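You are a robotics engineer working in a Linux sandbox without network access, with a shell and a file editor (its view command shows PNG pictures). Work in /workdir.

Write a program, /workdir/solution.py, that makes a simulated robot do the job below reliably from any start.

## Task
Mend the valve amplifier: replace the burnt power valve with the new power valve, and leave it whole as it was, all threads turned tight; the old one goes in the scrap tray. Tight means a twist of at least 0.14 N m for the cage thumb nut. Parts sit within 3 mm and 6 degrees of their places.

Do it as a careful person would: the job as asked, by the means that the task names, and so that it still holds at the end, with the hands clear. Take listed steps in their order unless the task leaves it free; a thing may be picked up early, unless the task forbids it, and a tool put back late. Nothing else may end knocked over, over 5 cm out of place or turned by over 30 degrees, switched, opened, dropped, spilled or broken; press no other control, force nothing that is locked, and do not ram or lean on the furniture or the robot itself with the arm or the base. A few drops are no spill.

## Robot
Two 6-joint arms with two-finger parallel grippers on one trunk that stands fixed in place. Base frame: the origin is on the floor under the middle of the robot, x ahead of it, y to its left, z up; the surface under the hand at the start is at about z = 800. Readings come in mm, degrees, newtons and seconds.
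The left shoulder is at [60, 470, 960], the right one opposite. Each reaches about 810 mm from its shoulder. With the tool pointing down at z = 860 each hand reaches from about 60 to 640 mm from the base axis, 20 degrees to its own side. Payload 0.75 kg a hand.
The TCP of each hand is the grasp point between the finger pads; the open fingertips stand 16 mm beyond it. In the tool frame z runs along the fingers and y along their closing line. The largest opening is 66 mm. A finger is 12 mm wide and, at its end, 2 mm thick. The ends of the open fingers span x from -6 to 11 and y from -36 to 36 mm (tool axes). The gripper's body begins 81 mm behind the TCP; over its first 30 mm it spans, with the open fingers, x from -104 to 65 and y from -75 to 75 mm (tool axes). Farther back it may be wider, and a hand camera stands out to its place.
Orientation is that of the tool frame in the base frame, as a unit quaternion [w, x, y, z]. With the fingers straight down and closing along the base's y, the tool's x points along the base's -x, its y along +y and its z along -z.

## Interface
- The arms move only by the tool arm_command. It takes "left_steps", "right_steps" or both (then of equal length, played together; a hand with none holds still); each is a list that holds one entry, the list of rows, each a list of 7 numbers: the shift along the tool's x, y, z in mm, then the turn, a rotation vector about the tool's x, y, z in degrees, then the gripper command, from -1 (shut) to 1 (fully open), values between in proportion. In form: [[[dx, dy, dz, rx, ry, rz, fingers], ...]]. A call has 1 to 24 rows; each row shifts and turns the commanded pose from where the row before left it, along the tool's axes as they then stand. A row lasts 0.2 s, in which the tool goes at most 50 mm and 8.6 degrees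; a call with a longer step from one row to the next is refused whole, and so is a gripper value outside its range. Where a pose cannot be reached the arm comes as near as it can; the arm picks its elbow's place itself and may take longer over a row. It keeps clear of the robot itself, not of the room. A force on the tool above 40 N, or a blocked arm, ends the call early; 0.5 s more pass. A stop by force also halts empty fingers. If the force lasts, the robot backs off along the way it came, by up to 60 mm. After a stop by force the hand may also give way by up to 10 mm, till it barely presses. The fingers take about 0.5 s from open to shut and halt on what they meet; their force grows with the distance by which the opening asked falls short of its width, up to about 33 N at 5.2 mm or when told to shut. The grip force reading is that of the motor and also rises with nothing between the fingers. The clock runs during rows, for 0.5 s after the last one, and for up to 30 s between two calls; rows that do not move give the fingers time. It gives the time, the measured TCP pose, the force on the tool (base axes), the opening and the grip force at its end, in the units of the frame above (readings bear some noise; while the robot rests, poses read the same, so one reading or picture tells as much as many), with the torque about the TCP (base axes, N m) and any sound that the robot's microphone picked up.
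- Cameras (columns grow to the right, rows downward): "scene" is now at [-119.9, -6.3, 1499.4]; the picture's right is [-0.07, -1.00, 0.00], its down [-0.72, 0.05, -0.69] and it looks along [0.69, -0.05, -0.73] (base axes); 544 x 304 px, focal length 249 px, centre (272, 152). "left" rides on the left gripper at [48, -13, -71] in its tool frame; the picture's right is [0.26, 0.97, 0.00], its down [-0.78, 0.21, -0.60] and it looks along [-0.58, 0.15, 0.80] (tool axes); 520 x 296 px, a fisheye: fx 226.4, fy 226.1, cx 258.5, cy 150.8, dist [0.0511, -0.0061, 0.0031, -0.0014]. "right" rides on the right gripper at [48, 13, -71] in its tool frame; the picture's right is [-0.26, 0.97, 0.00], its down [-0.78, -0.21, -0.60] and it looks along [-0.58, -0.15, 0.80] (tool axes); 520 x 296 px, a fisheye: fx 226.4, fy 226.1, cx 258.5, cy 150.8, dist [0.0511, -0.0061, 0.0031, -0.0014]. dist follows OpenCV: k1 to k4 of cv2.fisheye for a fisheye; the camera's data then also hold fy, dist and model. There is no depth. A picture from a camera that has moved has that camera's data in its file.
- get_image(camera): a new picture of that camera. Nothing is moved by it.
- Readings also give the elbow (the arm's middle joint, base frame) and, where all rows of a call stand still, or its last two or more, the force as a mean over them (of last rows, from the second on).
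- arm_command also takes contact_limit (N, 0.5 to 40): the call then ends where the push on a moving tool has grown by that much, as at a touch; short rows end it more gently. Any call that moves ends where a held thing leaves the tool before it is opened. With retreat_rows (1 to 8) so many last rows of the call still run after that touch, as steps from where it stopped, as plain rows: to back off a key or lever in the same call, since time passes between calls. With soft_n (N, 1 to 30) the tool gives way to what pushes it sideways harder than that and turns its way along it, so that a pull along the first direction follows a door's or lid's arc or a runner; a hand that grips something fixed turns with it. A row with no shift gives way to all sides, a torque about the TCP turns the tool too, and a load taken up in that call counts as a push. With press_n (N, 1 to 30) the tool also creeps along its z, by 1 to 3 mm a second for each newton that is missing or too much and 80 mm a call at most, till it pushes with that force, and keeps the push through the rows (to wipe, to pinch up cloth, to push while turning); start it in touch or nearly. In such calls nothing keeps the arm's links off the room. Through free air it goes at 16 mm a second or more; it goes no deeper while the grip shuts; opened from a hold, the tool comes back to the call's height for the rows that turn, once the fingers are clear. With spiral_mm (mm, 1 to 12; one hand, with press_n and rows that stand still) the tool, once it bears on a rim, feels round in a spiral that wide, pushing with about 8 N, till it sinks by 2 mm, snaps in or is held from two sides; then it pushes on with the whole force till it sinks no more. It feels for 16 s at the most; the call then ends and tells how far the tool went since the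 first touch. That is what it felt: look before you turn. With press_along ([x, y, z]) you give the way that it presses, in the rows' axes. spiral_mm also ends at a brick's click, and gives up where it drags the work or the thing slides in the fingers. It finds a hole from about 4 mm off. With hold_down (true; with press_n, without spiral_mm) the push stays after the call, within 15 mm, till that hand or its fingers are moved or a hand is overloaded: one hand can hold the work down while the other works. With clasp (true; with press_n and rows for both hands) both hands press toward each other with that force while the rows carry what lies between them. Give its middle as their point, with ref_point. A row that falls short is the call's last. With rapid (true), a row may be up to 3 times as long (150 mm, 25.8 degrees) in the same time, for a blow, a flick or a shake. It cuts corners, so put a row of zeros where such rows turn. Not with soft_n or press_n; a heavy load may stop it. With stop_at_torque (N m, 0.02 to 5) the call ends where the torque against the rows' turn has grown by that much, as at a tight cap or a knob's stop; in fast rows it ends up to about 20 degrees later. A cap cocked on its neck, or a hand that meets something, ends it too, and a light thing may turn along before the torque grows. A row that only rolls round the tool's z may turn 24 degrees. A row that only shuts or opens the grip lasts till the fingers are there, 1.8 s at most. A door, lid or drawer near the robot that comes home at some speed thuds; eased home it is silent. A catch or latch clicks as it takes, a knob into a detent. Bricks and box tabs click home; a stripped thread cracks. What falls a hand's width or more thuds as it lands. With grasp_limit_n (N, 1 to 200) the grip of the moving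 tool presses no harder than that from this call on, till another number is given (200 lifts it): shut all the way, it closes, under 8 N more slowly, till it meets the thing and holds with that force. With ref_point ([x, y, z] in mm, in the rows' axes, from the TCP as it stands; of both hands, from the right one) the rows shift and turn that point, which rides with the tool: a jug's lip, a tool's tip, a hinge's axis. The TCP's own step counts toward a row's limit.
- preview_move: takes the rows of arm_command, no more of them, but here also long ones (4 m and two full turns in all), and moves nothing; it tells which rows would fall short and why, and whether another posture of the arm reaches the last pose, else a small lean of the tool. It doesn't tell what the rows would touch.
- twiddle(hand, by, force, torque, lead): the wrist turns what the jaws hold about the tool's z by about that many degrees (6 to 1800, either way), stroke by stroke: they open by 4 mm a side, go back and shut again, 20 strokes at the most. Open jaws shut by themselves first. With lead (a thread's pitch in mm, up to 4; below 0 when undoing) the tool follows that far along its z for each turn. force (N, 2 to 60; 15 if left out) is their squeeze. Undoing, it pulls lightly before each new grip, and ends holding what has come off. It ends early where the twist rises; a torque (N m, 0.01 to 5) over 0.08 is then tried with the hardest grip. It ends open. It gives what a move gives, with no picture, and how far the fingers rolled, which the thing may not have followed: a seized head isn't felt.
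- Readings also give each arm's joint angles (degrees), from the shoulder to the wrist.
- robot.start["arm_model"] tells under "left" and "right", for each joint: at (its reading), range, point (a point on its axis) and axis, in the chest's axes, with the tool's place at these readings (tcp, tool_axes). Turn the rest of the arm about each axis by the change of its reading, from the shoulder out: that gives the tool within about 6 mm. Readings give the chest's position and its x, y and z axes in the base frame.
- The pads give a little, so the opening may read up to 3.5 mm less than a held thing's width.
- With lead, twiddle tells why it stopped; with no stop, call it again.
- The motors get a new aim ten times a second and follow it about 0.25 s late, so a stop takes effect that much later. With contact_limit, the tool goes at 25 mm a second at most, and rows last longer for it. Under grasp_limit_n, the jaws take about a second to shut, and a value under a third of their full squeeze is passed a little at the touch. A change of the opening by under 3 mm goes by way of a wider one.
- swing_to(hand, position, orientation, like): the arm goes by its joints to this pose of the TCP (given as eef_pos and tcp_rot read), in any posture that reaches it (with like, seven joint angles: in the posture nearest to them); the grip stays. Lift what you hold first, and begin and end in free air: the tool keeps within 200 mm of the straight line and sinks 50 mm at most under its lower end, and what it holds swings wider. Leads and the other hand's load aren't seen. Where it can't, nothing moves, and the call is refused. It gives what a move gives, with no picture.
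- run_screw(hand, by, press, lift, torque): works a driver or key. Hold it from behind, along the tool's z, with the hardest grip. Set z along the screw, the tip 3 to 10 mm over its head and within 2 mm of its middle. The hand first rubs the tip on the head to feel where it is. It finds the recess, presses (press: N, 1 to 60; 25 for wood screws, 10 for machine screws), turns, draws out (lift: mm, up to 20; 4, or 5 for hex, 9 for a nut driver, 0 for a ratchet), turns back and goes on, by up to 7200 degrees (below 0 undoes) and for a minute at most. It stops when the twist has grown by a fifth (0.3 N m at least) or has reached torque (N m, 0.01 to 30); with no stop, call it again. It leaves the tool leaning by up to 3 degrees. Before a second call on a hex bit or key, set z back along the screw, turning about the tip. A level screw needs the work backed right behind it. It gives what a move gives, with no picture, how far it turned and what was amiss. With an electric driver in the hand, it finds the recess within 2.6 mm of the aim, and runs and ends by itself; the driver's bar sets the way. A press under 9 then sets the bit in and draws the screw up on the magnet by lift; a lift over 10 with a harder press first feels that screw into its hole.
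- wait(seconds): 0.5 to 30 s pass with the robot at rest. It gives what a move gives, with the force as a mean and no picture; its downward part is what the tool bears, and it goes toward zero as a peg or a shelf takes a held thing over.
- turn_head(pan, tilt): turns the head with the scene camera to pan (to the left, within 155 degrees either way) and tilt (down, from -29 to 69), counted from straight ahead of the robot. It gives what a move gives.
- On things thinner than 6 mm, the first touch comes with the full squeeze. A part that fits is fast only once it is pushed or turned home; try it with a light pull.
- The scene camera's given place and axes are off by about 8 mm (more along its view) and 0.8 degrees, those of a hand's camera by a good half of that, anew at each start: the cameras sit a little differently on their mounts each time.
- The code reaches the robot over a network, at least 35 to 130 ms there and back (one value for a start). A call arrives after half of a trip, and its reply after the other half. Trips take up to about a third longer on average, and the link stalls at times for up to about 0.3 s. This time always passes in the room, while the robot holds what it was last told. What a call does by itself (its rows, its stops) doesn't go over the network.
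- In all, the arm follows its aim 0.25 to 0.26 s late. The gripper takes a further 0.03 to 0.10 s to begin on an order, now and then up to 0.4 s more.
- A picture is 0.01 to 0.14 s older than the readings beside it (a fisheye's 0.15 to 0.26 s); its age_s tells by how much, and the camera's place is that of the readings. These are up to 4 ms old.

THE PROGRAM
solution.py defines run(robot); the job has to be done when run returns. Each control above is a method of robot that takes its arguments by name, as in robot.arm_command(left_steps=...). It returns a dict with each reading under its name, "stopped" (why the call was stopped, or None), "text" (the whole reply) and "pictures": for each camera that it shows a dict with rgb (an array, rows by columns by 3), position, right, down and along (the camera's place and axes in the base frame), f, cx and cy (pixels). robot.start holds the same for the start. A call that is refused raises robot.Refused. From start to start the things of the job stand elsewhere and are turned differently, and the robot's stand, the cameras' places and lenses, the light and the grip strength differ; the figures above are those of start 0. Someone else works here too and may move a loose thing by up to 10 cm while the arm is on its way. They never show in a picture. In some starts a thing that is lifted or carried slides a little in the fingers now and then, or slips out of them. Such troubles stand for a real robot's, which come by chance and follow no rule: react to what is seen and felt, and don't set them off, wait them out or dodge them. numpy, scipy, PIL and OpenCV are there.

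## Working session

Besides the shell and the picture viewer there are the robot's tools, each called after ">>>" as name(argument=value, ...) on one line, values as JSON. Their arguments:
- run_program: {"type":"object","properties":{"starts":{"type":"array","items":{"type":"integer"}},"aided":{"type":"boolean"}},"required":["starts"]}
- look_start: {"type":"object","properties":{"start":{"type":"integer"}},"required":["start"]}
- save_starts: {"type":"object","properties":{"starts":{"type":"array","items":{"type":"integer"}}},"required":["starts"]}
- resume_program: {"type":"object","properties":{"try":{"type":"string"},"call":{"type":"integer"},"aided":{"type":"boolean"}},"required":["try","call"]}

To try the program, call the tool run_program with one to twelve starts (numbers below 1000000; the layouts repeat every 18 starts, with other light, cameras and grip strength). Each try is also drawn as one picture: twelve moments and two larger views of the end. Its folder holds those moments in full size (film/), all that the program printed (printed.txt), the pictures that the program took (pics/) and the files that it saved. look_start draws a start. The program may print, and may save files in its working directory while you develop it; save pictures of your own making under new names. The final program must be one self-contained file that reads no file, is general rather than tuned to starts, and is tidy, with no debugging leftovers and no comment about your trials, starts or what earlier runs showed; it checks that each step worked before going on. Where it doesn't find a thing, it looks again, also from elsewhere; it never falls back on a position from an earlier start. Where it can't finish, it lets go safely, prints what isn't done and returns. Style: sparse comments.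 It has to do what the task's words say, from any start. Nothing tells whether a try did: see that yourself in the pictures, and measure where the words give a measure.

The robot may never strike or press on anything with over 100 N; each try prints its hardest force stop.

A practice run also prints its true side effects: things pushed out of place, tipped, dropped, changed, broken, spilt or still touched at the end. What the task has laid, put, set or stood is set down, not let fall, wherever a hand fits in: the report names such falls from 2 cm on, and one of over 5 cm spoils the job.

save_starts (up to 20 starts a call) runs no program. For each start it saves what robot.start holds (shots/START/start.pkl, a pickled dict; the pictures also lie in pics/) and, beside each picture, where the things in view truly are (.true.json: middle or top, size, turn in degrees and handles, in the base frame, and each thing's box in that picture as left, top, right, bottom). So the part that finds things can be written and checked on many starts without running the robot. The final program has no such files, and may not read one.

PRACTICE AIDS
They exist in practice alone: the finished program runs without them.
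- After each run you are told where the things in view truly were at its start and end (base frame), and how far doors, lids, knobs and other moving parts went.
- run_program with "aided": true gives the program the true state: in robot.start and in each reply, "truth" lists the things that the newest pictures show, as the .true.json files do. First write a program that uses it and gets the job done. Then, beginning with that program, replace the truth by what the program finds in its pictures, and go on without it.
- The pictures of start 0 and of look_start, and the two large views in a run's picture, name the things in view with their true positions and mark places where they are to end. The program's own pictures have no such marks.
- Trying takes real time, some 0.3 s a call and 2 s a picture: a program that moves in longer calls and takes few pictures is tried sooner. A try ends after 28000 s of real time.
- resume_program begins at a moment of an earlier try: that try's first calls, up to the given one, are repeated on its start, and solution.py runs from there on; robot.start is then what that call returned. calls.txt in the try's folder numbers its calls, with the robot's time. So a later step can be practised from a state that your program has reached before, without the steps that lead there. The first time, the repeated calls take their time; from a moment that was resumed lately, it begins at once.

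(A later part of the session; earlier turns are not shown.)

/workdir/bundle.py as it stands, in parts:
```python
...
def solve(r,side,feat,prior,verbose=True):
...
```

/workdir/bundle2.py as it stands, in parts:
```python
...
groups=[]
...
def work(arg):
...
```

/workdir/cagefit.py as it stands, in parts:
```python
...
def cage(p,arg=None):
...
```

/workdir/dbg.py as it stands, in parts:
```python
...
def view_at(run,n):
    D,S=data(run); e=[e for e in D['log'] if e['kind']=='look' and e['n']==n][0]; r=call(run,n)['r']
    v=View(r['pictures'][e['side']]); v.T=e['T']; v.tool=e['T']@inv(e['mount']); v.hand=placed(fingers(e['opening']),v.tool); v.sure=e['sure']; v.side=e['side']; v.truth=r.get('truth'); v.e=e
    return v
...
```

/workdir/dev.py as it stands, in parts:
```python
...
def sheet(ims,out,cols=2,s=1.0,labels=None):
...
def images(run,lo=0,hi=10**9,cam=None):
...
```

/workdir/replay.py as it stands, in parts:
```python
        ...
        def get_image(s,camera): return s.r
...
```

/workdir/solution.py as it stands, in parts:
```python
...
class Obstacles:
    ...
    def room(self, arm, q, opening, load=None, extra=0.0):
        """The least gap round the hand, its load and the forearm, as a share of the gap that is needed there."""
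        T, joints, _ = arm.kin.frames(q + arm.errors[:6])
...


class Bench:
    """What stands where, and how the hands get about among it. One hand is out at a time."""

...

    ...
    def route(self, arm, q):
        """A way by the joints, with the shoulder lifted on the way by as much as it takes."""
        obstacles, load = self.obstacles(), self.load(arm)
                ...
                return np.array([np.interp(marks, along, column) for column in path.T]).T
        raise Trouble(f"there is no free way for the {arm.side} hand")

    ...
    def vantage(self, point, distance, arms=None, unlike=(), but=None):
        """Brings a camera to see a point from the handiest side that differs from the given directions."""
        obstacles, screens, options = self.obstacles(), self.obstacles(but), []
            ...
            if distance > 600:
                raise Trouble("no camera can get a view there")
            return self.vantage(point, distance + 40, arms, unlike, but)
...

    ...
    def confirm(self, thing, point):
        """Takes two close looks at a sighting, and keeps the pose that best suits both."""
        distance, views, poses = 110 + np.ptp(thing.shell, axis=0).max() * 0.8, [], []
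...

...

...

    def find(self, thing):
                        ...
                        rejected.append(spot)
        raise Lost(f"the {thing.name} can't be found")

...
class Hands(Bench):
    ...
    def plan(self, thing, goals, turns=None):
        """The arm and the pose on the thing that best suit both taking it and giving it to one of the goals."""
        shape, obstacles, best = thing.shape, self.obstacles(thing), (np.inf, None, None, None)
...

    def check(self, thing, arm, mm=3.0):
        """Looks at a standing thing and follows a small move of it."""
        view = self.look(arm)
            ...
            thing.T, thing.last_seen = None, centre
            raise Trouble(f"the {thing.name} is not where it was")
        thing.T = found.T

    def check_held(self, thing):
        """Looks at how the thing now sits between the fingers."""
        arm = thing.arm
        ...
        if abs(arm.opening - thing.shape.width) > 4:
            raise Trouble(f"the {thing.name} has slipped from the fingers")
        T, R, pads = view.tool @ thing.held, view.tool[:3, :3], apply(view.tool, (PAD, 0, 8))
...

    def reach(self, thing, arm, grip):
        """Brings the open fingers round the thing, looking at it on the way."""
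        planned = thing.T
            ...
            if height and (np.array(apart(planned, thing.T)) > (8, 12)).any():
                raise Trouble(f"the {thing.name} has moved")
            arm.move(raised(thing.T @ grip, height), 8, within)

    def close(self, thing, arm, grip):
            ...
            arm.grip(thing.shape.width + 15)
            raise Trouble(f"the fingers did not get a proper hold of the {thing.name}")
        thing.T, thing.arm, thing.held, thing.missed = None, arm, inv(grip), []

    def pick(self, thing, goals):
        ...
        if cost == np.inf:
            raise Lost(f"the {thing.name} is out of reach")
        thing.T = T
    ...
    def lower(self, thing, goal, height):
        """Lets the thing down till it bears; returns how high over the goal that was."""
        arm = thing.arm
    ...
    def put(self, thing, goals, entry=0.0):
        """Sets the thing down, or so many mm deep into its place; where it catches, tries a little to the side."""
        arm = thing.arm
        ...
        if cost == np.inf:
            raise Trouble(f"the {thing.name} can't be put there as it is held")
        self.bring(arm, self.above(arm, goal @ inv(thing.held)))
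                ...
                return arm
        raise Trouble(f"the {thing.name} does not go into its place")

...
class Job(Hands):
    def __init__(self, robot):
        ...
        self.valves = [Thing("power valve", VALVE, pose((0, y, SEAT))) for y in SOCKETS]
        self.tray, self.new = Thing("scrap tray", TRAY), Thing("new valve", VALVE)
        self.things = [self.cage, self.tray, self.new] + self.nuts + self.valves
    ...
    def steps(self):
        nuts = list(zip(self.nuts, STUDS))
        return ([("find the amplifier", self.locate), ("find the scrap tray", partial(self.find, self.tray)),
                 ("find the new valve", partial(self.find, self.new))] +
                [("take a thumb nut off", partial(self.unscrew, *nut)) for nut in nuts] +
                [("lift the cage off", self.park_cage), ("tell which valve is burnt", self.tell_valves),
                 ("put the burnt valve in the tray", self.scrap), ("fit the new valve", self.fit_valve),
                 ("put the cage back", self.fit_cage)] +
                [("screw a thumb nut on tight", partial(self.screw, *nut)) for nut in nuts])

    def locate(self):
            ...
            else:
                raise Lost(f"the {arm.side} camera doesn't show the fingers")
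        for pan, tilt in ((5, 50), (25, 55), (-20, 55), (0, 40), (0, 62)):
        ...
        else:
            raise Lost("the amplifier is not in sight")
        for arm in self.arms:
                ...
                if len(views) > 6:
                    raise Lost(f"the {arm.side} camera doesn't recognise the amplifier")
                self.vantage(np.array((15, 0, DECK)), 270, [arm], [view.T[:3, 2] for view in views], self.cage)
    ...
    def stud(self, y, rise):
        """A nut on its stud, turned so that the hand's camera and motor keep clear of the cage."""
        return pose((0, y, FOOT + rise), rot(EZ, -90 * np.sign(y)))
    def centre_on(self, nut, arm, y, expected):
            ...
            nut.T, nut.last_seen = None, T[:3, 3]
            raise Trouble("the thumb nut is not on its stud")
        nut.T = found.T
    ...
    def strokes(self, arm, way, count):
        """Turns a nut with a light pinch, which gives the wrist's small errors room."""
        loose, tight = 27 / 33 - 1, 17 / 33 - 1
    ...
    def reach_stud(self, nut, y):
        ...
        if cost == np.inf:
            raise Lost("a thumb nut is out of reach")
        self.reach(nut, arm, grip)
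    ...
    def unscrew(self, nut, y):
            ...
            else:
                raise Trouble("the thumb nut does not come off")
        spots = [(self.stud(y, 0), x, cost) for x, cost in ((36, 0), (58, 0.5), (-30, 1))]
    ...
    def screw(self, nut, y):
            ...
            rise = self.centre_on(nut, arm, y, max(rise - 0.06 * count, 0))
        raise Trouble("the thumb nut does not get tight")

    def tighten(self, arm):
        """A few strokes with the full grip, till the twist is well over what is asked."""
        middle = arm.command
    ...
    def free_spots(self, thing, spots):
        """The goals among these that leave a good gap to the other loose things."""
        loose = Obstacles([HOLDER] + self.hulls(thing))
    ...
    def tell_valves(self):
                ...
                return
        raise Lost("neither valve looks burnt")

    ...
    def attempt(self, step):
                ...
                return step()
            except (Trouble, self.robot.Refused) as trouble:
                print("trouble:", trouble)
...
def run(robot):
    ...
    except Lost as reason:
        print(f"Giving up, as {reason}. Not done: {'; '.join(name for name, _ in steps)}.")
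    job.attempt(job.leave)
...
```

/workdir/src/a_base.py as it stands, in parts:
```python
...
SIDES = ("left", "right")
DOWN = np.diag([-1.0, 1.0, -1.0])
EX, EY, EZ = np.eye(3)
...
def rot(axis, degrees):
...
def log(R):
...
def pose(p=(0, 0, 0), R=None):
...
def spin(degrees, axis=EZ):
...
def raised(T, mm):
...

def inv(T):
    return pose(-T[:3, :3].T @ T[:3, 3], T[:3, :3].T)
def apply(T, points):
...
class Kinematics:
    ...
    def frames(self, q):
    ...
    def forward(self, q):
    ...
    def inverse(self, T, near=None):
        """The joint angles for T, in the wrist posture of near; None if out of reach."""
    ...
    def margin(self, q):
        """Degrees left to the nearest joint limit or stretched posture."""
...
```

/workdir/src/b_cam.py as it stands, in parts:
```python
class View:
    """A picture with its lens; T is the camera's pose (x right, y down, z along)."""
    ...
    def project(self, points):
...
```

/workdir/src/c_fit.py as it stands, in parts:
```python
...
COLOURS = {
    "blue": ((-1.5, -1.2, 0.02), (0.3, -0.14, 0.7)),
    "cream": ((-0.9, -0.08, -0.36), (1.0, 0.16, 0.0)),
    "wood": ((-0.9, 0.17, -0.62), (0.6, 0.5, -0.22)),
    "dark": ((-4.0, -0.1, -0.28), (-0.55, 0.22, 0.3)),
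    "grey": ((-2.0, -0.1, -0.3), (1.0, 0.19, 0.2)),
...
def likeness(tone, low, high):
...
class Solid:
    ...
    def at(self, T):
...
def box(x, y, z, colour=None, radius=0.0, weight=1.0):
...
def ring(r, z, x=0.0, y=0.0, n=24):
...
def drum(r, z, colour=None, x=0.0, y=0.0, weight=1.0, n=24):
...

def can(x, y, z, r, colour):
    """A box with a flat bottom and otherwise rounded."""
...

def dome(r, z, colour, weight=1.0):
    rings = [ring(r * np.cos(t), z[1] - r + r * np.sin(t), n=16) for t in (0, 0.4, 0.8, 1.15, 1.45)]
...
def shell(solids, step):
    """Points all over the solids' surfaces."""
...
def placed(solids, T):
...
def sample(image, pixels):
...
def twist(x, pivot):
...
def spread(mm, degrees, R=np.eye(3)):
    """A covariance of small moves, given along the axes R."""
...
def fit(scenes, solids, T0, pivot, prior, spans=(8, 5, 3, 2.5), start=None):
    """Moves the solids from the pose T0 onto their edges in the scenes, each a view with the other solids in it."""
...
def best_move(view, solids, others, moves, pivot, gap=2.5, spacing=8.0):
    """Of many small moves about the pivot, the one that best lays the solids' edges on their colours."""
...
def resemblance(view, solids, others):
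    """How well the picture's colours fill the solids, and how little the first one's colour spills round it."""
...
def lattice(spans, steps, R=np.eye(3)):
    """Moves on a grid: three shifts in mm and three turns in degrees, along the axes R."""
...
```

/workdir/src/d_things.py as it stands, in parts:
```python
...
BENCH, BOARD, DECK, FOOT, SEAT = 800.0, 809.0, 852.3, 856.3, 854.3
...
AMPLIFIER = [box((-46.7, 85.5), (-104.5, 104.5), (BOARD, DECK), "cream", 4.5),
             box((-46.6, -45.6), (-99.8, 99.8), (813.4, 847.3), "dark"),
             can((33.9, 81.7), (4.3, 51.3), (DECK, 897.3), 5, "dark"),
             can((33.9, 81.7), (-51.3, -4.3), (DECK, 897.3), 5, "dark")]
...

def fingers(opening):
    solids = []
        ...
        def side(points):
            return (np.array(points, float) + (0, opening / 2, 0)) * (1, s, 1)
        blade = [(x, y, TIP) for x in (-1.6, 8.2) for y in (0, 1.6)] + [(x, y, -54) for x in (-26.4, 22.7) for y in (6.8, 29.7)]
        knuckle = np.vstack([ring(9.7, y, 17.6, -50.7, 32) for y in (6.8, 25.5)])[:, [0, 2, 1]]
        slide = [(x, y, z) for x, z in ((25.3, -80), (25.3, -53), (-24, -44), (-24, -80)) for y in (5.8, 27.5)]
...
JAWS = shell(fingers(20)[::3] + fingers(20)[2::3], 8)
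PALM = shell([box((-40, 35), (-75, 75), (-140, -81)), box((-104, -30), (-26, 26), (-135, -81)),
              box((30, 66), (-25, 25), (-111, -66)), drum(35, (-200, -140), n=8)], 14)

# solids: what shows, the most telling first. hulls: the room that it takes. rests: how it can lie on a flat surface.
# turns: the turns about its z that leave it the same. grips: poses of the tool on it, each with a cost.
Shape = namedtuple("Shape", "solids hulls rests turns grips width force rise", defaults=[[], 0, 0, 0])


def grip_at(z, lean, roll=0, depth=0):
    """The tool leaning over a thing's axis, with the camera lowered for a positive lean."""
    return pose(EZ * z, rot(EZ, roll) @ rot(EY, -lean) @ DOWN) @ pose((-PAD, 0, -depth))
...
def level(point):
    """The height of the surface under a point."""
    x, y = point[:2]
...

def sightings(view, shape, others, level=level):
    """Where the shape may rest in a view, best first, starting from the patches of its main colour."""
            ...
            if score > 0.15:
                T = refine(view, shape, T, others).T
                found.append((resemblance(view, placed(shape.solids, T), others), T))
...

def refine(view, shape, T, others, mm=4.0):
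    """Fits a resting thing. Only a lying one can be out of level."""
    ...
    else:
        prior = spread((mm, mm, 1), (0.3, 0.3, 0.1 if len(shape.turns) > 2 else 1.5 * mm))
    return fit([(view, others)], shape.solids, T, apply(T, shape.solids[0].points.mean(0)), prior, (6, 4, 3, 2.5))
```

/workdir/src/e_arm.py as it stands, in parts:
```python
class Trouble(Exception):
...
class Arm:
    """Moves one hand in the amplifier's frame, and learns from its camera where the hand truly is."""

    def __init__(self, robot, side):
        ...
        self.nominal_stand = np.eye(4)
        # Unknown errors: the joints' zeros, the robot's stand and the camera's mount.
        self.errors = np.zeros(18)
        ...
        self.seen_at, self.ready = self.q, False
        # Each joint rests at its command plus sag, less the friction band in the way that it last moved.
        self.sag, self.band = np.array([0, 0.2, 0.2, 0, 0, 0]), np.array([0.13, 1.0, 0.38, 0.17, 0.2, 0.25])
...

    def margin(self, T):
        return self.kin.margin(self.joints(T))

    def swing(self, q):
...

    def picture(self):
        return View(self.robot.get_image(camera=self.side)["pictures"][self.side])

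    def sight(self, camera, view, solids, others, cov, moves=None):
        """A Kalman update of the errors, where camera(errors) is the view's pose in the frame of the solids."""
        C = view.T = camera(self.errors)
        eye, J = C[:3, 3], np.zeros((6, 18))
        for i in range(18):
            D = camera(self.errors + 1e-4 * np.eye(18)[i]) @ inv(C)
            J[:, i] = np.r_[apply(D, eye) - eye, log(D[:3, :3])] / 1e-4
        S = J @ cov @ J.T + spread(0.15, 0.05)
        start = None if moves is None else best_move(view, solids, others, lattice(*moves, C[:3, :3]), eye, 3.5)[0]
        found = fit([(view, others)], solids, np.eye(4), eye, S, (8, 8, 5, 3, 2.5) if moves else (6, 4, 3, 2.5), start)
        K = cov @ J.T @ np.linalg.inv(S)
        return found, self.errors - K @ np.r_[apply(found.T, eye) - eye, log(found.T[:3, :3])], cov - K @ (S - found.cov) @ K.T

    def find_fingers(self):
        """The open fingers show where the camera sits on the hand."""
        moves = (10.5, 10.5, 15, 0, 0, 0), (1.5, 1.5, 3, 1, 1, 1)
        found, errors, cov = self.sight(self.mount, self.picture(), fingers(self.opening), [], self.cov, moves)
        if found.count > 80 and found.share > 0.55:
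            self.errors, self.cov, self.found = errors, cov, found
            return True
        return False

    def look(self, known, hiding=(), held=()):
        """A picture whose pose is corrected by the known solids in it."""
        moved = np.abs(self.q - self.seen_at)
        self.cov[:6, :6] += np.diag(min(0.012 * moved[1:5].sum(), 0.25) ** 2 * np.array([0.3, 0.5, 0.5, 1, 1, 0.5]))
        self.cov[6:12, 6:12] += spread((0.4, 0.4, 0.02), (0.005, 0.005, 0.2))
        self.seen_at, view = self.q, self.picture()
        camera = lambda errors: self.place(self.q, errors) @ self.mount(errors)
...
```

```bash
cd /workdir && cat > bundle3.py <<'EOF'
from bundle2 import *
p,X=pickle.load(open('tmp/bundle2.pkl','rb'))
sig=np.r_[[1.5,0.7,0.7,3.5,2,3],[15,15,3],[0.003,0.003,0.03],[5]*3,[0.008]*3]
def per_view(gi):
    g=groups[gi]; V=g['views']; out=[]
    for v in V:
        g['views']=[v]; H,b,_=work((gi,X[gi],p,2.5)); out.append((H[:18,:18],b[:18]))
    g['views']=V
    return out
if __name__=='__main__':
    O=Pool(2).map(per_view,range(6)); pickle.dump(O,open('tmp/bundle3.pkl','wb')); rng=np.random.default_rng(0)
    for gi,(g,o) in enumerate(zip(groups,O)):
        S=np.diag(sig**-2.0)
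        def sol(idx): return X[gi]+np.linalg.solve(S+sum(o[i][0] for i in idx),sum(o[i][1] for i in idx)-S@X[gi])
        full=sol(range(len(o))); print(g['run'],g['side'],full[:6],full[6:9],np.degrees(full[9:12]),full[12:15],np.degrees(full[15:]))
        Q=[]
        for _ in range(400):
            T=pose((rng.uniform(-40,40),rng.uniform(-90,90),900),rot(EZ,rng.uniform(0,360))@rot(EY,rng.uniform(0,60))@rot(EZ,rng.uniform(0,360))@DOWN)
            q=g['k'].inverse(inv(g['a']['stand'])@T)
            if q is not None and q[2]>24 and abs(q[4])<110: Q.append(q)
        tcp=lambda x:np.array([(twist(x[6:12],EZ*DECK)@g['a']['stand']@g['k'].forward(q+x[:6]))[:3,3] for q in Q[:40]])
        ref=tcp(full); line=[]
        for n in (2,4,6,8,12,20):
            e=[np.sqrt(((tcp(sol(rng.choice(len(o),n,replace=False)))-ref)**2).sum(1).mean()) for _ in range(20)]
            line.append(f'{n}: {np.median(e):.2f}/{np.max(e):.2f}')
        print('    ',' '.join(line))
EOF
time python3 bundle3.py
```

```text
018_start0 left [-0.25  0.06  0.15  0.38  1.07 -1.82] [ 3.91 -0.51  0.64] [-0.1  -0.04  0.01] [1.73 2.93 0.74] [0.15 0.05 0.02]
     2: 1.03/2.97 4: 0.69/1.93 6: 0.47/1.51 8: 0.39/1.01 12: 0.23/0.46 20: 0.16/0.30
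018_start0 right [ 0.45 -0.3   0.04 -1.51 -0.9  -0.2 ] [-3.49  1.49 -2.3 ] [-0.07  0.25  0.05] [-4.66  3.53  4.88] [-0.61 -0.51 -0.04]
     2: 3.61/6.05 4: 0.87/2.99 6: 0.38/1.61 8: 0.32/0.83 12: 0.27/0.42 20: 0.15/0.26
018_start2 left [-1.3   0.04 -0.25  7.02 -1.49  1.86] [1.78 8.95 2.62] [-0.3   0.    0.93] [ 2.95  0.43 -1.51] [ 0.02  0.05 -0.05]
     2: 1.32/2.54 4: 1.25/2.71 6: 0.53/1.49 8: 0.40/1.04 12: 0.38/1.02 20: 0.24/1.02
018_start2 right [-0.17 -0.01 -0.17  0.04  1.96 -2.41] [ 3.78  0.45 -0.91] [-0.01  0.07  0.18] [ 1.31 -2.84  3.88] [-0.2   0.16 -0.03]
     2: 1.88/4.94 4: 0.61/2.50 6: 0.43/1.25 8: 0.38/1.07 12: 0.20/0.66 20: 0.14/0.42
018_start17 left [ 0.21  0.37 -0.1  -1.94  1.37  3.82] [ 1.36 -2.87  0.03] [ 0.05 -0.11 -0.23] [0.09 3.72 2.3 ] [-0.1  -0.04 -0.12]
     2: 1.51/3.87 4: 0.55/1.40 6: 0.30/1.43 8: 0.24/0.87 12: 0.24/0.46 20: 0.14/0.29
018_start17 right [ 0.14  0.2  -0.15 -1.5   1.49 -2.32] [ 2.18  2.88 -0.54] [-0.06 -0.03  0.22] [ 6.77  3.23 -9.14] [-0.14 -0.35 -0.06]
     2: 5.86/9.32 4: 0.61/1.56 6: 0.35/1.17 8: 0.24/0.67 12: 0.14/0.39 20: 0.11/0.36
real	0m47.713s
user	1m3.335s
sys	0m4.079s
```

```bash
cd /workdir && cat > bundle4.py <<'EOF'
from bundle2 import *
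p,X=pickle.load(open('tmp/bundle2.pkl','rb')); O=pickle.load(open('tmp/bundle3.pkl','rb'))
sig=np.r_[[1.5,0.7,0.7,3.5,2,3],[15,15,3],[0.003,0.003,0.03],[5]*3,[0.008]*3]; S=np.diag(sig**-2.0)
for gi,(g,o) in enumerate(zip(groups,O)):
    x=X[gi]+np.linalg.solve(S+sum(a for a,b in o),sum(b for a,b in o)-S@X[gi])
    M=twist(x[12:],g['a']['mount'][:3,3])@g['a']['mount']; sc=[]
    for v,q in g['views'][::3]:
        v.T=M; sc.append((v,[]))
    op=np.mean([v.e['opening'] for v,_ in sc])
    f=fit(sc,fingers(op),np.eye(4),np.zeros(3),spread(3,2),(8,6,4,3,2.5,2.5))
    print(g['run'],g['side'],op.round(1),f.count,round(f.share,2),f.T[:3,3],np.degrees(log(f.T[:3,:3])),'sd',np.sqrt(np.diag(f.cov))[:3])
EOF
python3 bundle4.py; cut -c1-150 runs/017_start0/notes.txt | sed -n '/\[311\] t=/,/\[336\]/p'
```

```text
018_start0 left 66.1 2600 0.74 [0.15 0.32 1.21] [ 0.1  -0.19  0.16] sd [0.03 0.03 0.07]
018_start0 right 66.1 2547 0.72 [ 0.04 -0.03  0.7 ] [-0.08 -0.05 -0.29] sd [0.03 0.02 0.07]
018_start2 left 65.9 2638 0.76 [0.27 0.11 0.44] [ 0.15 -0.19  0.34] sd [0.03 0.03 0.07]
018_start2 right 65.9 2453 0.7 [-0.07 -0.09  1.06] [-0.19 -0.26 -0.42] sd [0.03 0.03 0.07]
018_start17 left 66.0 2448 0.7 [0.   0.37 1.13] [ 0.12 -0.15  0.06] sd [0.03 0.03 0.07]
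018_start17 right 66.0 2187 0.68 [ 0.22 -0.1   1.1 ] [ 0.04 -0.31 -0.06] sd [0.04 0.03 0.1 ]
== [311] t=668 step 6 tell which valve is burnt
  [316] look left True 130 0.85 tool [-68.4   34.76 996.47] shift [2.12 0.54 0.96]
== [316] t=681 step 7 put the burnt valve in the tray
  [318] look left True 73 0.72 tool [ -67.85 -156.85  917.02] shift [1.04 0.26 0.32]
  [318] check(scrap tray left) -> None T=T[  -1.6  -221.94  806.45]/[  0.   -0.1 119.9]
  [318] plan(burnt valve) -> (1.57 right T[-3.75  0.   53.73]/[  0. 118.   0.] T[  0.  -27.  854.3]/[ 0.  0. 15.]) T=T[  0.  -27.  854.3]/[0. 0. 0.]
  [323] look right False 22 0.47 tool [ -3.25 -28.28 941.89] shift [0. 0. 0.]
  [323] check !! Trouble('the burnt valve is not where it was')
  [325] recover() -> None
== [325] t=701 step 7 put the burnt valve in the tray
  [328] look right False 4 0.06 tool [ -51.03 -145.81  930.85] shift [0. 0. 0.]
  [328] check !! Trouble('the scrap tray is not where it was')
  [330] recover() -> None
== [330] t=709 step 7 put the burnt valve in the tray
  [332] look right False 4 0.05 tool [ -75.57 -124.3   958.01] shift [0. 0. 0.]
  [333] STOPPED stopped in row 7 (right hand): the force on the tool passed its limit at 47 N (the readings are from after the stop); the commanded po
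  [333] confirm !! Trouble('the right hand was stopped: stopped in row 7 (right hand): the force on the tool passed its limit at 47 N (the readings ar
  [333] find !! Trouble('the right hand was stopped: stopped in row 7 (right hand): the force on the tool passed its limit at 47 N (the readings are f
  [336] recover() -> None
```

```bash
cd /workdir && mkdir -p old && cp -r src old/src1 && python3 - <<'EOF'
import json,numpy as np
for s in range(18):
    A=[t for c in ('scene','left','right') for t in json.load(open(f'shots/{s}/pics/000_{c}.true.json'))['things']]
    c=np.array([t['centre'] for t in A if t['name']=='valve cage'][0])*(1,1,0)
    tv=[t for t in A if t['name']=='power valve' and np.hypot(*(t['centre']-c)[:2])>40][0]
    tt=[t for t in A if t['name']=='scrap tray' and 'top' in t][0]
    print(s,c[:2],'valve',tv['centre']-c,tv['yaw'],tv['tilt'],tv['size'],'tray',tt['top']-c,tt['yaw'])
N={}
for s in range(18):
    A=[t for c in ('scene','left','right') for t in json.load(open(f'shots/{s}/pics/000_{c}.true.json'))['things']]
    c=np.array([t['centre'] for t in A if t['name']=='valve cage'][0])*(1,1,0)
    for t in A:
        if 'centre' in t and t['name'] not in('power valve','scrap tray'): N.setdefault((t['name'],tuple(t['size'])),set()).add(tuple(int(x) for x in t['centre']-c)+(t['yaw'],))
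for k,v in N.items(): print(k,sorted(v)[:3],len(v))
EOF
```

```text
0 [355.  80.] valve [ 135. -223.  839.] 159.0 0 [30.0, 30.0, 79.0] tray [  -3. -222.  813.] 121.0
1 [405. 180.] valve [-79.  80. 824.] -135.0 92 [30.0, 30.0, 79.0] tray [ -35. -200.  813.] -90.0
2 [355.  30.] valve [  56. -230.  823.] 170.0 92 [30.0, 30.0, 79.0] tray [ -35. -200.  813.] -90.0
3 [405. 130.] valve [-80. -93. 824.] -171.0 92 [30.0, 30.0, 79.0] tray [ -35. -200.  813.] -90.0
4 [355.  80.] valve [-25. 149. 824.] 81.0 92 [30.0, 30.0, 79.0] tray [  26. -240.  813.] 6.0
5 [405. -20.] valve [-89.  32. 824.] -171.0 92 [30.0, 30.0, 79.0] tray [ -35. -200.  813.] -90.0
6 [355.  80.] valve [135. -97. 839.] 122.0 0 [30.0, 30.0, 79.0] tray [ -35. -200.  813.] -90.0
7 [355.  80.] valve [131. -98. 839.] 144.0 0 [30.0, 30.0, 79.0] tray [ -28. -206.  813.] -79.0
8 [355.  80.] valve [ 137. -154.  819.] 72.0 103 [30.0, 30.0, 79.0] tray [ -35. -200.  813.] -90.0
9 [355. 180.] valve [ 166. -166.  815.] 27.0 94 [30.0, 30.0, 79.0] tray [ -35. -200.  813.] -90.0
10 [405.  30.] valve [ 138. -210.  839.] 102.0 0 [30.0, 30.0, 79.0] tray [ -35. -200.  813.] -90.0
11 [355.  80.] valve [-88.   4. 823.] -97.0 93 [30.0, 30.0, 79.0] tray [ -35. -200.  813.] -90.0
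12 [455. 180.] valve [ 219. -239.  815.] -9.0 91 [30.0, 30.0, 79.0] tray [ -28. -211.  813.] 47.0
13 [355.  80.] valve [127. -71. 839.] 127.0 0 [30.0, 30.0, 79.0] tray [ -35. -200.  813.] -90.0
14 [355.  30.] valve [-84. -48. 824.] 16.0 92 [30.0, 30.0, 79.0] tray [ -35. -200.  813.] -90.0
15 [405.  30.] valve [-87. 127. 823.] -91.0 93 [30.0, 30.0, 79.0] tray [ -35. -200.  813.] -90.0
16 [355.  30.] valve [ 150. -189.  839.] 62.0 0 [30.0, 30.0, 79.0] tray [ -35. -200.  813.] -90.0
17 [355. -20.] valve [ 105. -173.  824.] -19.0 92 [30.0, 30.0, 79.0] tray [ -34. -185.  813.] 97.0Traceback (most recent call last):
  File "<stdin>", line 13, in <module>
KeyError: 'size'
```

```bash
cd /workdir && python3 - <<'EOF'
import json,numpy as np
N={}
for s in range(18):
    A=[t for c in ('scene','left','right') for t in json.load(open(f'shots/{s}/pics/000_{c}.true.json'))['things']]
    c=np.array([t['centre'] for t in A if t['name']=='valve cage'][0])*(1,1,0)
    for t in A:
        if 'centre' in t and t['name'] not in('power valve','scrap tray'): N.setdefault((t['name'],tuple(t.get('size',()))),set()).add(tuple(int(x) for x in t['centre']-c)+(t.get('yaw'),))
for k,v in N.items():
    v=sorted(v,key=str)
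    if v[0][0]<330: print(k,v[:3],len(v))
EOF
python3 - <<'EOF'
import sys; sys.path.insert(0,'/workdir')
from dev import *
ims=[]
for s in (8,9,12,17):
    I=images(f'016_start{s}'); ims+= [I[-3][2]['rgb'],I[-1][2]['rgb']]
sheet(ims,'a.png',2,1.4,['8','8','9','9','12','12','17','17'])
EOF
```

```text
('valve cage', (200.0, 52.0, 94.0)) [(0, 0, 900, -90.0)] 1
('cage thumb nut', (22.0, 22.0, 14.0)) [(0, -88, 864, -90.0), (0, 88, 864, -90.0)] 2
('burnt power valve', (30.0, 30.0, 79.0)) [(0, -27, 895, -90.0)] 1
('valve amplifier', (210.0, 132.0, 90.0)) [(20, 0, 854, -90.0)] 1
('amplifier service board', (540.0, 220.0, 25.0)) [(5, 0, 812, -90.0)] 1
('pickup bobbin', (70.0, 18.0, 14.0)) [(170, 10, 807, -87.0), (220, 10, 807, -88.0)] 2
('cell tester', (85.0, 90.0, 28.0)) [(195, 150, 814, -90.0)] 1
('guitar bridge', (70.0, 22.0, 13.0)) [(175, -105, 806, -90.0)] 1
('jack plug', (14.0, 14.0, 62.0)) [(163, 270, 807, -90.0), (163, 310, 807, -90.0)] 2
('pick punch lever', ()) [(198, -330, 880, None)] 1
('felt polishing pad', (56.0, 56.0, 40.0)) [(195, -460, 820, -90.0)] 1
('wax tin', (80.0, 80.0, 20.0)) [(305, -465, 810, -90.0)] 1
('plastic card', (85.0, 54.0, 1.0)) [(185, -220, 801, -89.0), (250, -220, 801, -91.0)] 2
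('brass slide', (22.0, 22.0, 50.0)) [(245, -105, 825, -90.0)] 1
```

View /workdir/tmp/a.png

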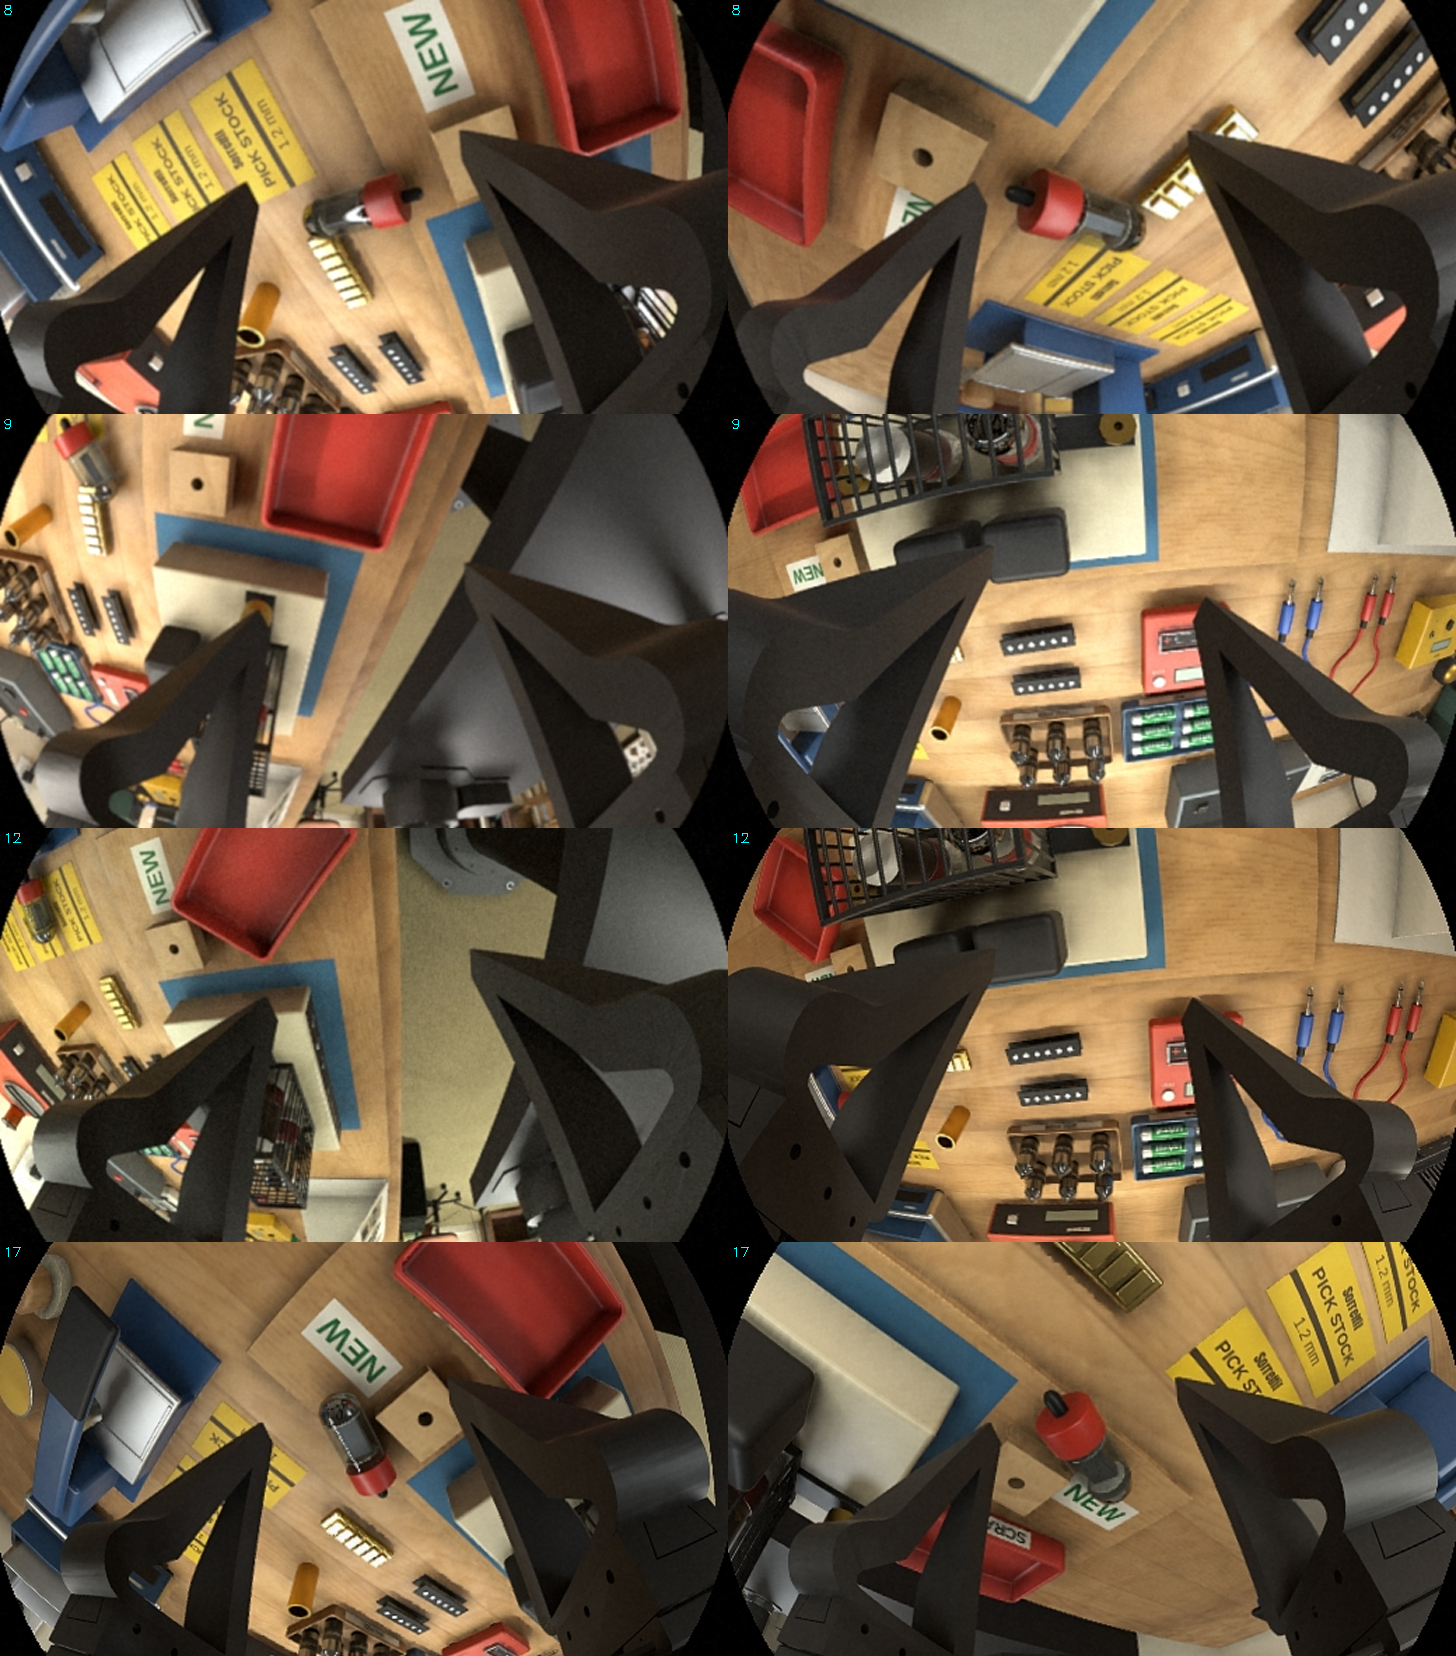

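```bash
cd /workdir && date && python3 - <<'EOF'
import re
def sub(f,a,b,count=1):
    s=open(f).read(); assert a in s,(f,a); open(f,'w').write(s.replace(a,b,count))
f='src/d_things.py'; s=open(f).read()
head='''

# Sizes in mm. The bench's frame has its origin on the floor under the cage, and its y along the row of valves.
BENCH, BOARD, DECK, FOOT, SEAT = 800.0, 808.3, 852.7, 856.7, 855.2
STUDS, SOCKETS = (-88.0, 88.0), (-27.0, 27.0)
TIP, PAD = 16.4, 3.3
TIGHT = 0.24
SEARCH = [(x, y, BOARD) for x, y in ((-10, -220), (160, -180), (-90, -60), (-80, 90), (0, 200), (170, 0), (170, 160), (30, -380))]
OFFSETS = [(0, 0), (0, 0), (1.5, 0), (-1.5, 0), (0, 1.5), (0, -1.5), (2, 2), (-2, -2), (2, -2), (-2, 2)]

GROUND = [box((-105, 115), (-270, 270), (BENCH, BOARD), "wood", weight=0),
          box((-130, 500), (-700, 700), (BENCH - 20, BENCH), weight=0)]
MAT = box((-70.3, 105.3), (-125.2, 125.2), (BOARD, BOARD + 0.5), "blue")
HOLDER = box((38, 82), (-182, -138), (BOARD, 825), "wood", weight=0)
# The leaflet, the punch, and the odds and ends behind the board.
KEEP_OUT = [box((-95, 105), (288, 620), (BENCH, 1068)), box((135, 310), (-365, -295), (BENCH, 895)),
            box((145, 500), (-30, 400), (BENCH, 830)), box((230, 500), (-130, 400), (BENCH, 852))]
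CHASSIS = [box((-45.9, 86), (-104.7, 104.7), (812.7, DECK), "cream", 2.7), box((-46.7, -45.7), (-99.9, 99.9), (814.7, 848), "dark"),
           box((46, 82.2), (3.9, 52.2), (DECK, 898.9), "dark", 6.8), box((46, 82.2), (-52.2, -3.9), (DECK, 898.9), "dark", 6.8)]
FITTINGS = [drum(16.8, (850, SEAT + 11), "cream", 0, y, n=12) for y in SOCKETS] + [drum(2, (850, 862), None, 0, y, n=4) for y in STUDS]


'''
s=head+s[s.index('def fingers'):]
s=s.replace('''[(x, y, -54) for x in (-26.4, 22.7) for y in (6.8, 29.7)]''','''[(x, y, -53.1) for x in (-26.4, 22.7) for y in (6.8, 29.7)]''').replace('17.6, -50.7, 32','17.6, -49.8, 32')
a,b=s.index('# solids: what shows'),s.index('def grip_at')
s=s[:a]+'''# solids: what shows, the most telling first. hulls: the room that it takes. rests: how it can lie on a flat surface.
# turns: the turns about its z that leave it the same. grips: poses of the tool on it, each with a cost.
# width, opening and force: of the fingers that take it. rise: how far it must go up to come free.
Shape = namedtuple("Shape", "solids hulls rests turns grips width opening force rise", defaults=[[], 0, 0, 0, 0])


'''+s[b:]
a,b=s.index('FEET = '),s.index('def sightings')
s=s[:a]+'''AMPLIFIER = Shape(CHASSIS, CHASSIS + FITTINGS, [pose(EZ * -BOARD)], [0])
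FEET = [box((-11, 11), y, (0, 3.9), "dark") for y in ((-100, -51), (51, 100))]
CAGE = Shape(frames() + FEET, [box((-25.8, 25.8), (-51.8, 51.8), (0, 93.9), "dark")] + FEET, [pose()], [0],
             [(grip_at(84, lean, roll), abs(lean + 8) / 30) for lean in (-30, -15, 0, 15, 30) for roll in (-90, 90)], 51.1, 66, 200, 95)
NUT = Shape([drum(10.7, (4.1, 14.2), "brass")], [drum(11, (0, 14.2), "brass", n=12)], [pose()], range(0, 360, 15),
            [(pose(EZ * 21.6, DOWN), 0)], 20.6, 33, 200, 25)
VALVE = Shape([drum(14.85, (11, 29.3), "red"), drum(3.4, (0.5, 11), "dark", n=12), dome(12.8, (29.3, 78.5), "grey", 0.3)],
              [drum(15, (11, 30), n=12), drum(13.4, (30, 79), n=8), drum(3.6, (0, 11), n=6)],
              [pose(), pose((0, 0, 14.3), rot(EY, 92)) @ pose((0, 0, -39.5))], np.arange(0, 360, 7.5),
              [(grip_at(z, lean, depth=depth), abs(lean - 45) / 60 + abs(z - 50) / 25 + (depth - 6) / 12)
               for z in (42, 50, 60) for depth in (6, 11) for lean in range(-140, 141, 10)], 25.9, 35, 20, 35)
BURNT = VALVE._replace(solids=[drum(14.85, (11, 29.3), "maroon"), VALVE.solids[1], drum(12.8, (29.3, 65), "smoke", weight=0.5),
                               dome(12.8, (65, 78.5), "white", 0.5)])
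TRAY = Shape([box((-60, 60), (-45, 45), (0, 25), "red", 3)],
             [box((-60, 60), (-45, 45), (0, 4), "red")] + [box(x, (-45, 45), (0, 25), "red") for x in ((-60, -55), (55, 60))] +
             [box((-60, 60), y, (0, 25), "red") for y in ((-45, -40), (40, 45))], [pose()], [0, 180])
WHOLE = [MAT] + CHASSIS + placed(CAGE.hulls, pose(EZ * DECK)) + [s.at(pose((0, y, FOOT))) for y in STUDS for s in NUT.solids]


def find_board(view):
    """Where the board with the whole amplifier stands before the robot, or None."""
    moves, trials = lattice((50, 50, 0, 0, 0, 10), (10, 10, 1, 1, 1, 5)), []
    for x, y, yaw in itertools.product(range(300, 601, 100), range(-300, 301, 100), (-25, 0, 25)):
        T = pose((x, y, 0), rot(EZ, yaw))
        move, score = best_move(view, placed(WHOLE, T), [], moves, T[:3, 3], 2.0, 5.0)
        trials.append((score, move @ T))
    found = [fit([(view, [])], WHOLE, T, apply(T, EZ * DECK), spread((8, 8, 1), (0.3, 0.3, 5)), (4, 3, 2.5))
             for _, T in sorted(trials, key=lambda trial: -trial[0])[:5]]
    best = max(found, key=lambda f: f.count)
    return best.T if best.count > 30 and best.share > 0.45 else None


'''+s[b:]
s=s.replace('def sightings(view, shape, others, level=level):','def sightings(view, shape, others, level):')
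s=s.replace('spread((mm, mm, 1), (0.3, 0.3, 0.1 if len(shape.turns) > 2 else 1.5 * mm))','spread((mm, mm, 0.1), (0.03, 0.03, 0.03 if len(shape.turns) > 2 else 1.5 * mm))')
open(f,'w').write(s)
s=open('src/c_fit.py').read(); a,b=s.index('def can('),s.index('def dome('); open('src/c_fit.py','w').write(s[:a]+s[b:])

f='src/e_arm.py'; s=open(f).read()
s=s.replace('''    """Moves one hand in the amplifier's frame, and learns from its camera where the hand truly is."""
''','''    """Moves one hand in the bench's frame, once it has learnt from its camera where the hand truly is."""

    # The doubt about what has to be learnt: the joints' zeros, the arm's stand and the camera's mount.
    DOUBT = block_diag(np.diag(np.square([1, 0.5, 0.5, 3.5, 2, 3])), spread((15, 15, 3), (0.2, 0.2, 2)), spread(5, 0.5))
''')
a,b=s.index('        # Unknown errors'),s.index('        # Each joint rests')
s=s[:a]+'        self.errors, self.cov = np.zeros(18), self.DOUBT\n'+s[b:]
a=s.index('    def picture(self)')
s=s[:a]+'''    def picture(self):
        view = View(self.robot.get_image(camera=self.side)["pictures"][self.side])
        view.q, view.T, view.hand = self.q, self.tool @ self.mount(self.errors), placed(fingers(self.opening), self.tool)
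        return view

    def learn(self, camera, view, solids, others, moves, least):
        """A Kalman update of the errors, where camera(errors) is the view's pose in the frame of the solids."""
        C = view.T = camera(self.errors)
        eye, J = C[:3, 3], np.zeros((6, 18))
        for i in range(18):
            D = camera(self.errors + 1e-4 * np.eye(18)[i]) @ inv(C)
            J[:, i] = np.r_[apply(D, eye) - eye, log(D[:3, :3])] / 1e-4
        S = J @ self.cov @ J.T + spread(0.1, 0.03)
        start = best_move(view, solids, others, lattice(*moves, C[:3, :3]), eye, 3.5)[0] if moves else None
        found = fit([(view, others)], solids, np.eye(4), eye, S, (8, 8, 5, 3, 2.5) if moves else (4, 3, 2.5), start)
        if found.count < least or found.share < 0.55:
            return False
        K = self.cov @ J.T @ np.linalg.inv(S)
        self.errors = self.errors - K @ np.r_[apply(found.T, eye) - eye, log(found.T[:3, :3])]
        self.cov = self.cov - K @ (S - found.cov) @ K.T
        return True

    def learn_fingers(self, view):
        """The open fingers show where the camera sits on the hand."""
        return self.learn(self.mount, view, fingers(self.opening), [], ((10.5, 10.5, 15, 0, 0, 0), (1.5, 1.5, 3, 1, 1, 1)), 80)

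    def learn_amplifier(self, view, degrees=0):
        camera = lambda errors: self.place(view.q, errors) @ self.mount(errors)
        moves = degrees and ((0, 0, 0, degrees, degrees, 0.7 * degrees), (1, 1, 1, 0.9, 0.9, 2))
        return self.learn(camera, view, WHOLE, GROUND + placed(fingers(self.opening), self.place(view.q)), moves, 120)
'''
open(f,'w').write(s)
EOF
cat > src/f_bench.py <<'EOF'


class Thing:
    """A loose thing. It stands at T or rides in an arm's hand at held. If it is astray, T is where it was last."""

    def __init__(self, name, shape, T=None):
        self.name, self.shape, self.T = name, shape, T
        self.shell = shell(shape.hulls, 8)
        self.centre = shape.solids[0].points.mean(0)
        self.arm, self.held, self.astray, self.missed = None, None, T is None, []


class Obstacles:
    def __init__(self, solids):
        self.planes = np.vstack([s.planes - (0, 0, 0, s.radius) for s in solids]).astype(np.float32)
        self.starts = np.cumsum([0] + [len(s.planes) for s in solids[:-1]])

    def distance(self, points):
        heights = self.planes[:, :3] @ points.T.astype(np.float32) + self.planes[:, 3:]
        return np.maximum.reduceat(heights, self.starts).min(0)

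    def room(self, arm, q, opening, load=None, extra=0.0):
        """The least gap round the hand, its load and the forearm, as a share of the gap that is needed there."""
        T, joints, _ = arm.kin.frames(q + arm.errors[:6])
        hand = np.vstack([PALM, JAWS + np.outer(np.sign(JAWS[:, 1]), EY) * (opening / 2 - 10)])
        needed = 1.2 + 0.045 * (TIP - hand[:, 2])
        if load is not None:
            hand, needed = np.vstack([hand, load]), np.r_[needed, np.full(len(load), 3.0)]
        points = apply(arm.stand(arm.errors), np.vstack([apply(T, hand), np.linspace(joints[2], joints[3], 8)]))
        return (self.distance(points) / (np.r_[needed, np.full(8, 60)] + extra)).min()


class Bench:
    """What stands where, and how the hands get about among it. One hand is out at a time."""

    def __init__(self, robot):
        self.robot = robot
        self.arms = [Arm(robot, side) for side in SIDES]
        self.board = Thing("board", Shape(GROUND, GROUND + [MAT, HOLDER], [], []), pose())
        self.amp = Thing("amplifier", AMPLIFIER, pose())
        self.things = [self.board, self.amp]

    def hulls(self, *but):
        return [s for t in self.things if t.T is not None and t not in but for s in placed(t.shape.hulls, t.T)]

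    def obstacles(self, *but):
        return Obstacles(KEEP_OUT + self.hulls(*but))

    def scenery(self, view, but=None):
        known = [(t, t.arm.tool @ t.held if t.arm else t.T) for t in self.things if not t.astray and t is not but]
        return view.hand + [s for t, T in known for s in placed(t.shape.hulls, T)]

    def level(self, point):
        """The height of the surface under a point."""
        x, y, _ = apply(inv(self.amp.T), point)
        if abs(x - 20) < 66 and abs(y) < 104.5:
            return DECK
        return BOARD if abs(point[0] - 5) < 110 and abs(point[1]) < 270 else BENCH

    def shift(self, thing, T):
        """Notes a thing's new pose. What stands on the amplifier goes with it."""
        if thing is self.amp:
            for other in self.things:
                if other.T is not None and other.T[2, 3] > DECK - 5:
                    other.T = T @ inv(thing.T) @ other.T
        thing.T, thing.astray = T, False

    def load(self, arm):
        return next((apply(t.held, t.shell) for t in self.things if t.arm is arm), None)

    def route(self, arm, q):
        """A way by the joints, with the shoulder lifted on the way by as much as it takes."""
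        obstacles, load = self.obstacles(), self.load(arm)
        room = lambda joints, extra=0: obstacles.room(arm, joints, arm.opening, load, extra)
        least = min(1.0, room(arm.q) - 0.1, room(q) - 0.1)
        t = np.linspace(0, 1, 41)[:, None]
        for lift in (0, 3, 6, 10, 14, 19, 25, 32, 40):
            path = arm.q + (3 - 2 * t) * t * t * (q - arm.q) - lift * np.sqrt(np.abs(np.sin(np.pi * t))) * np.eye(6)[1]
            poses = [arm.kin.forward(p) for p in path]
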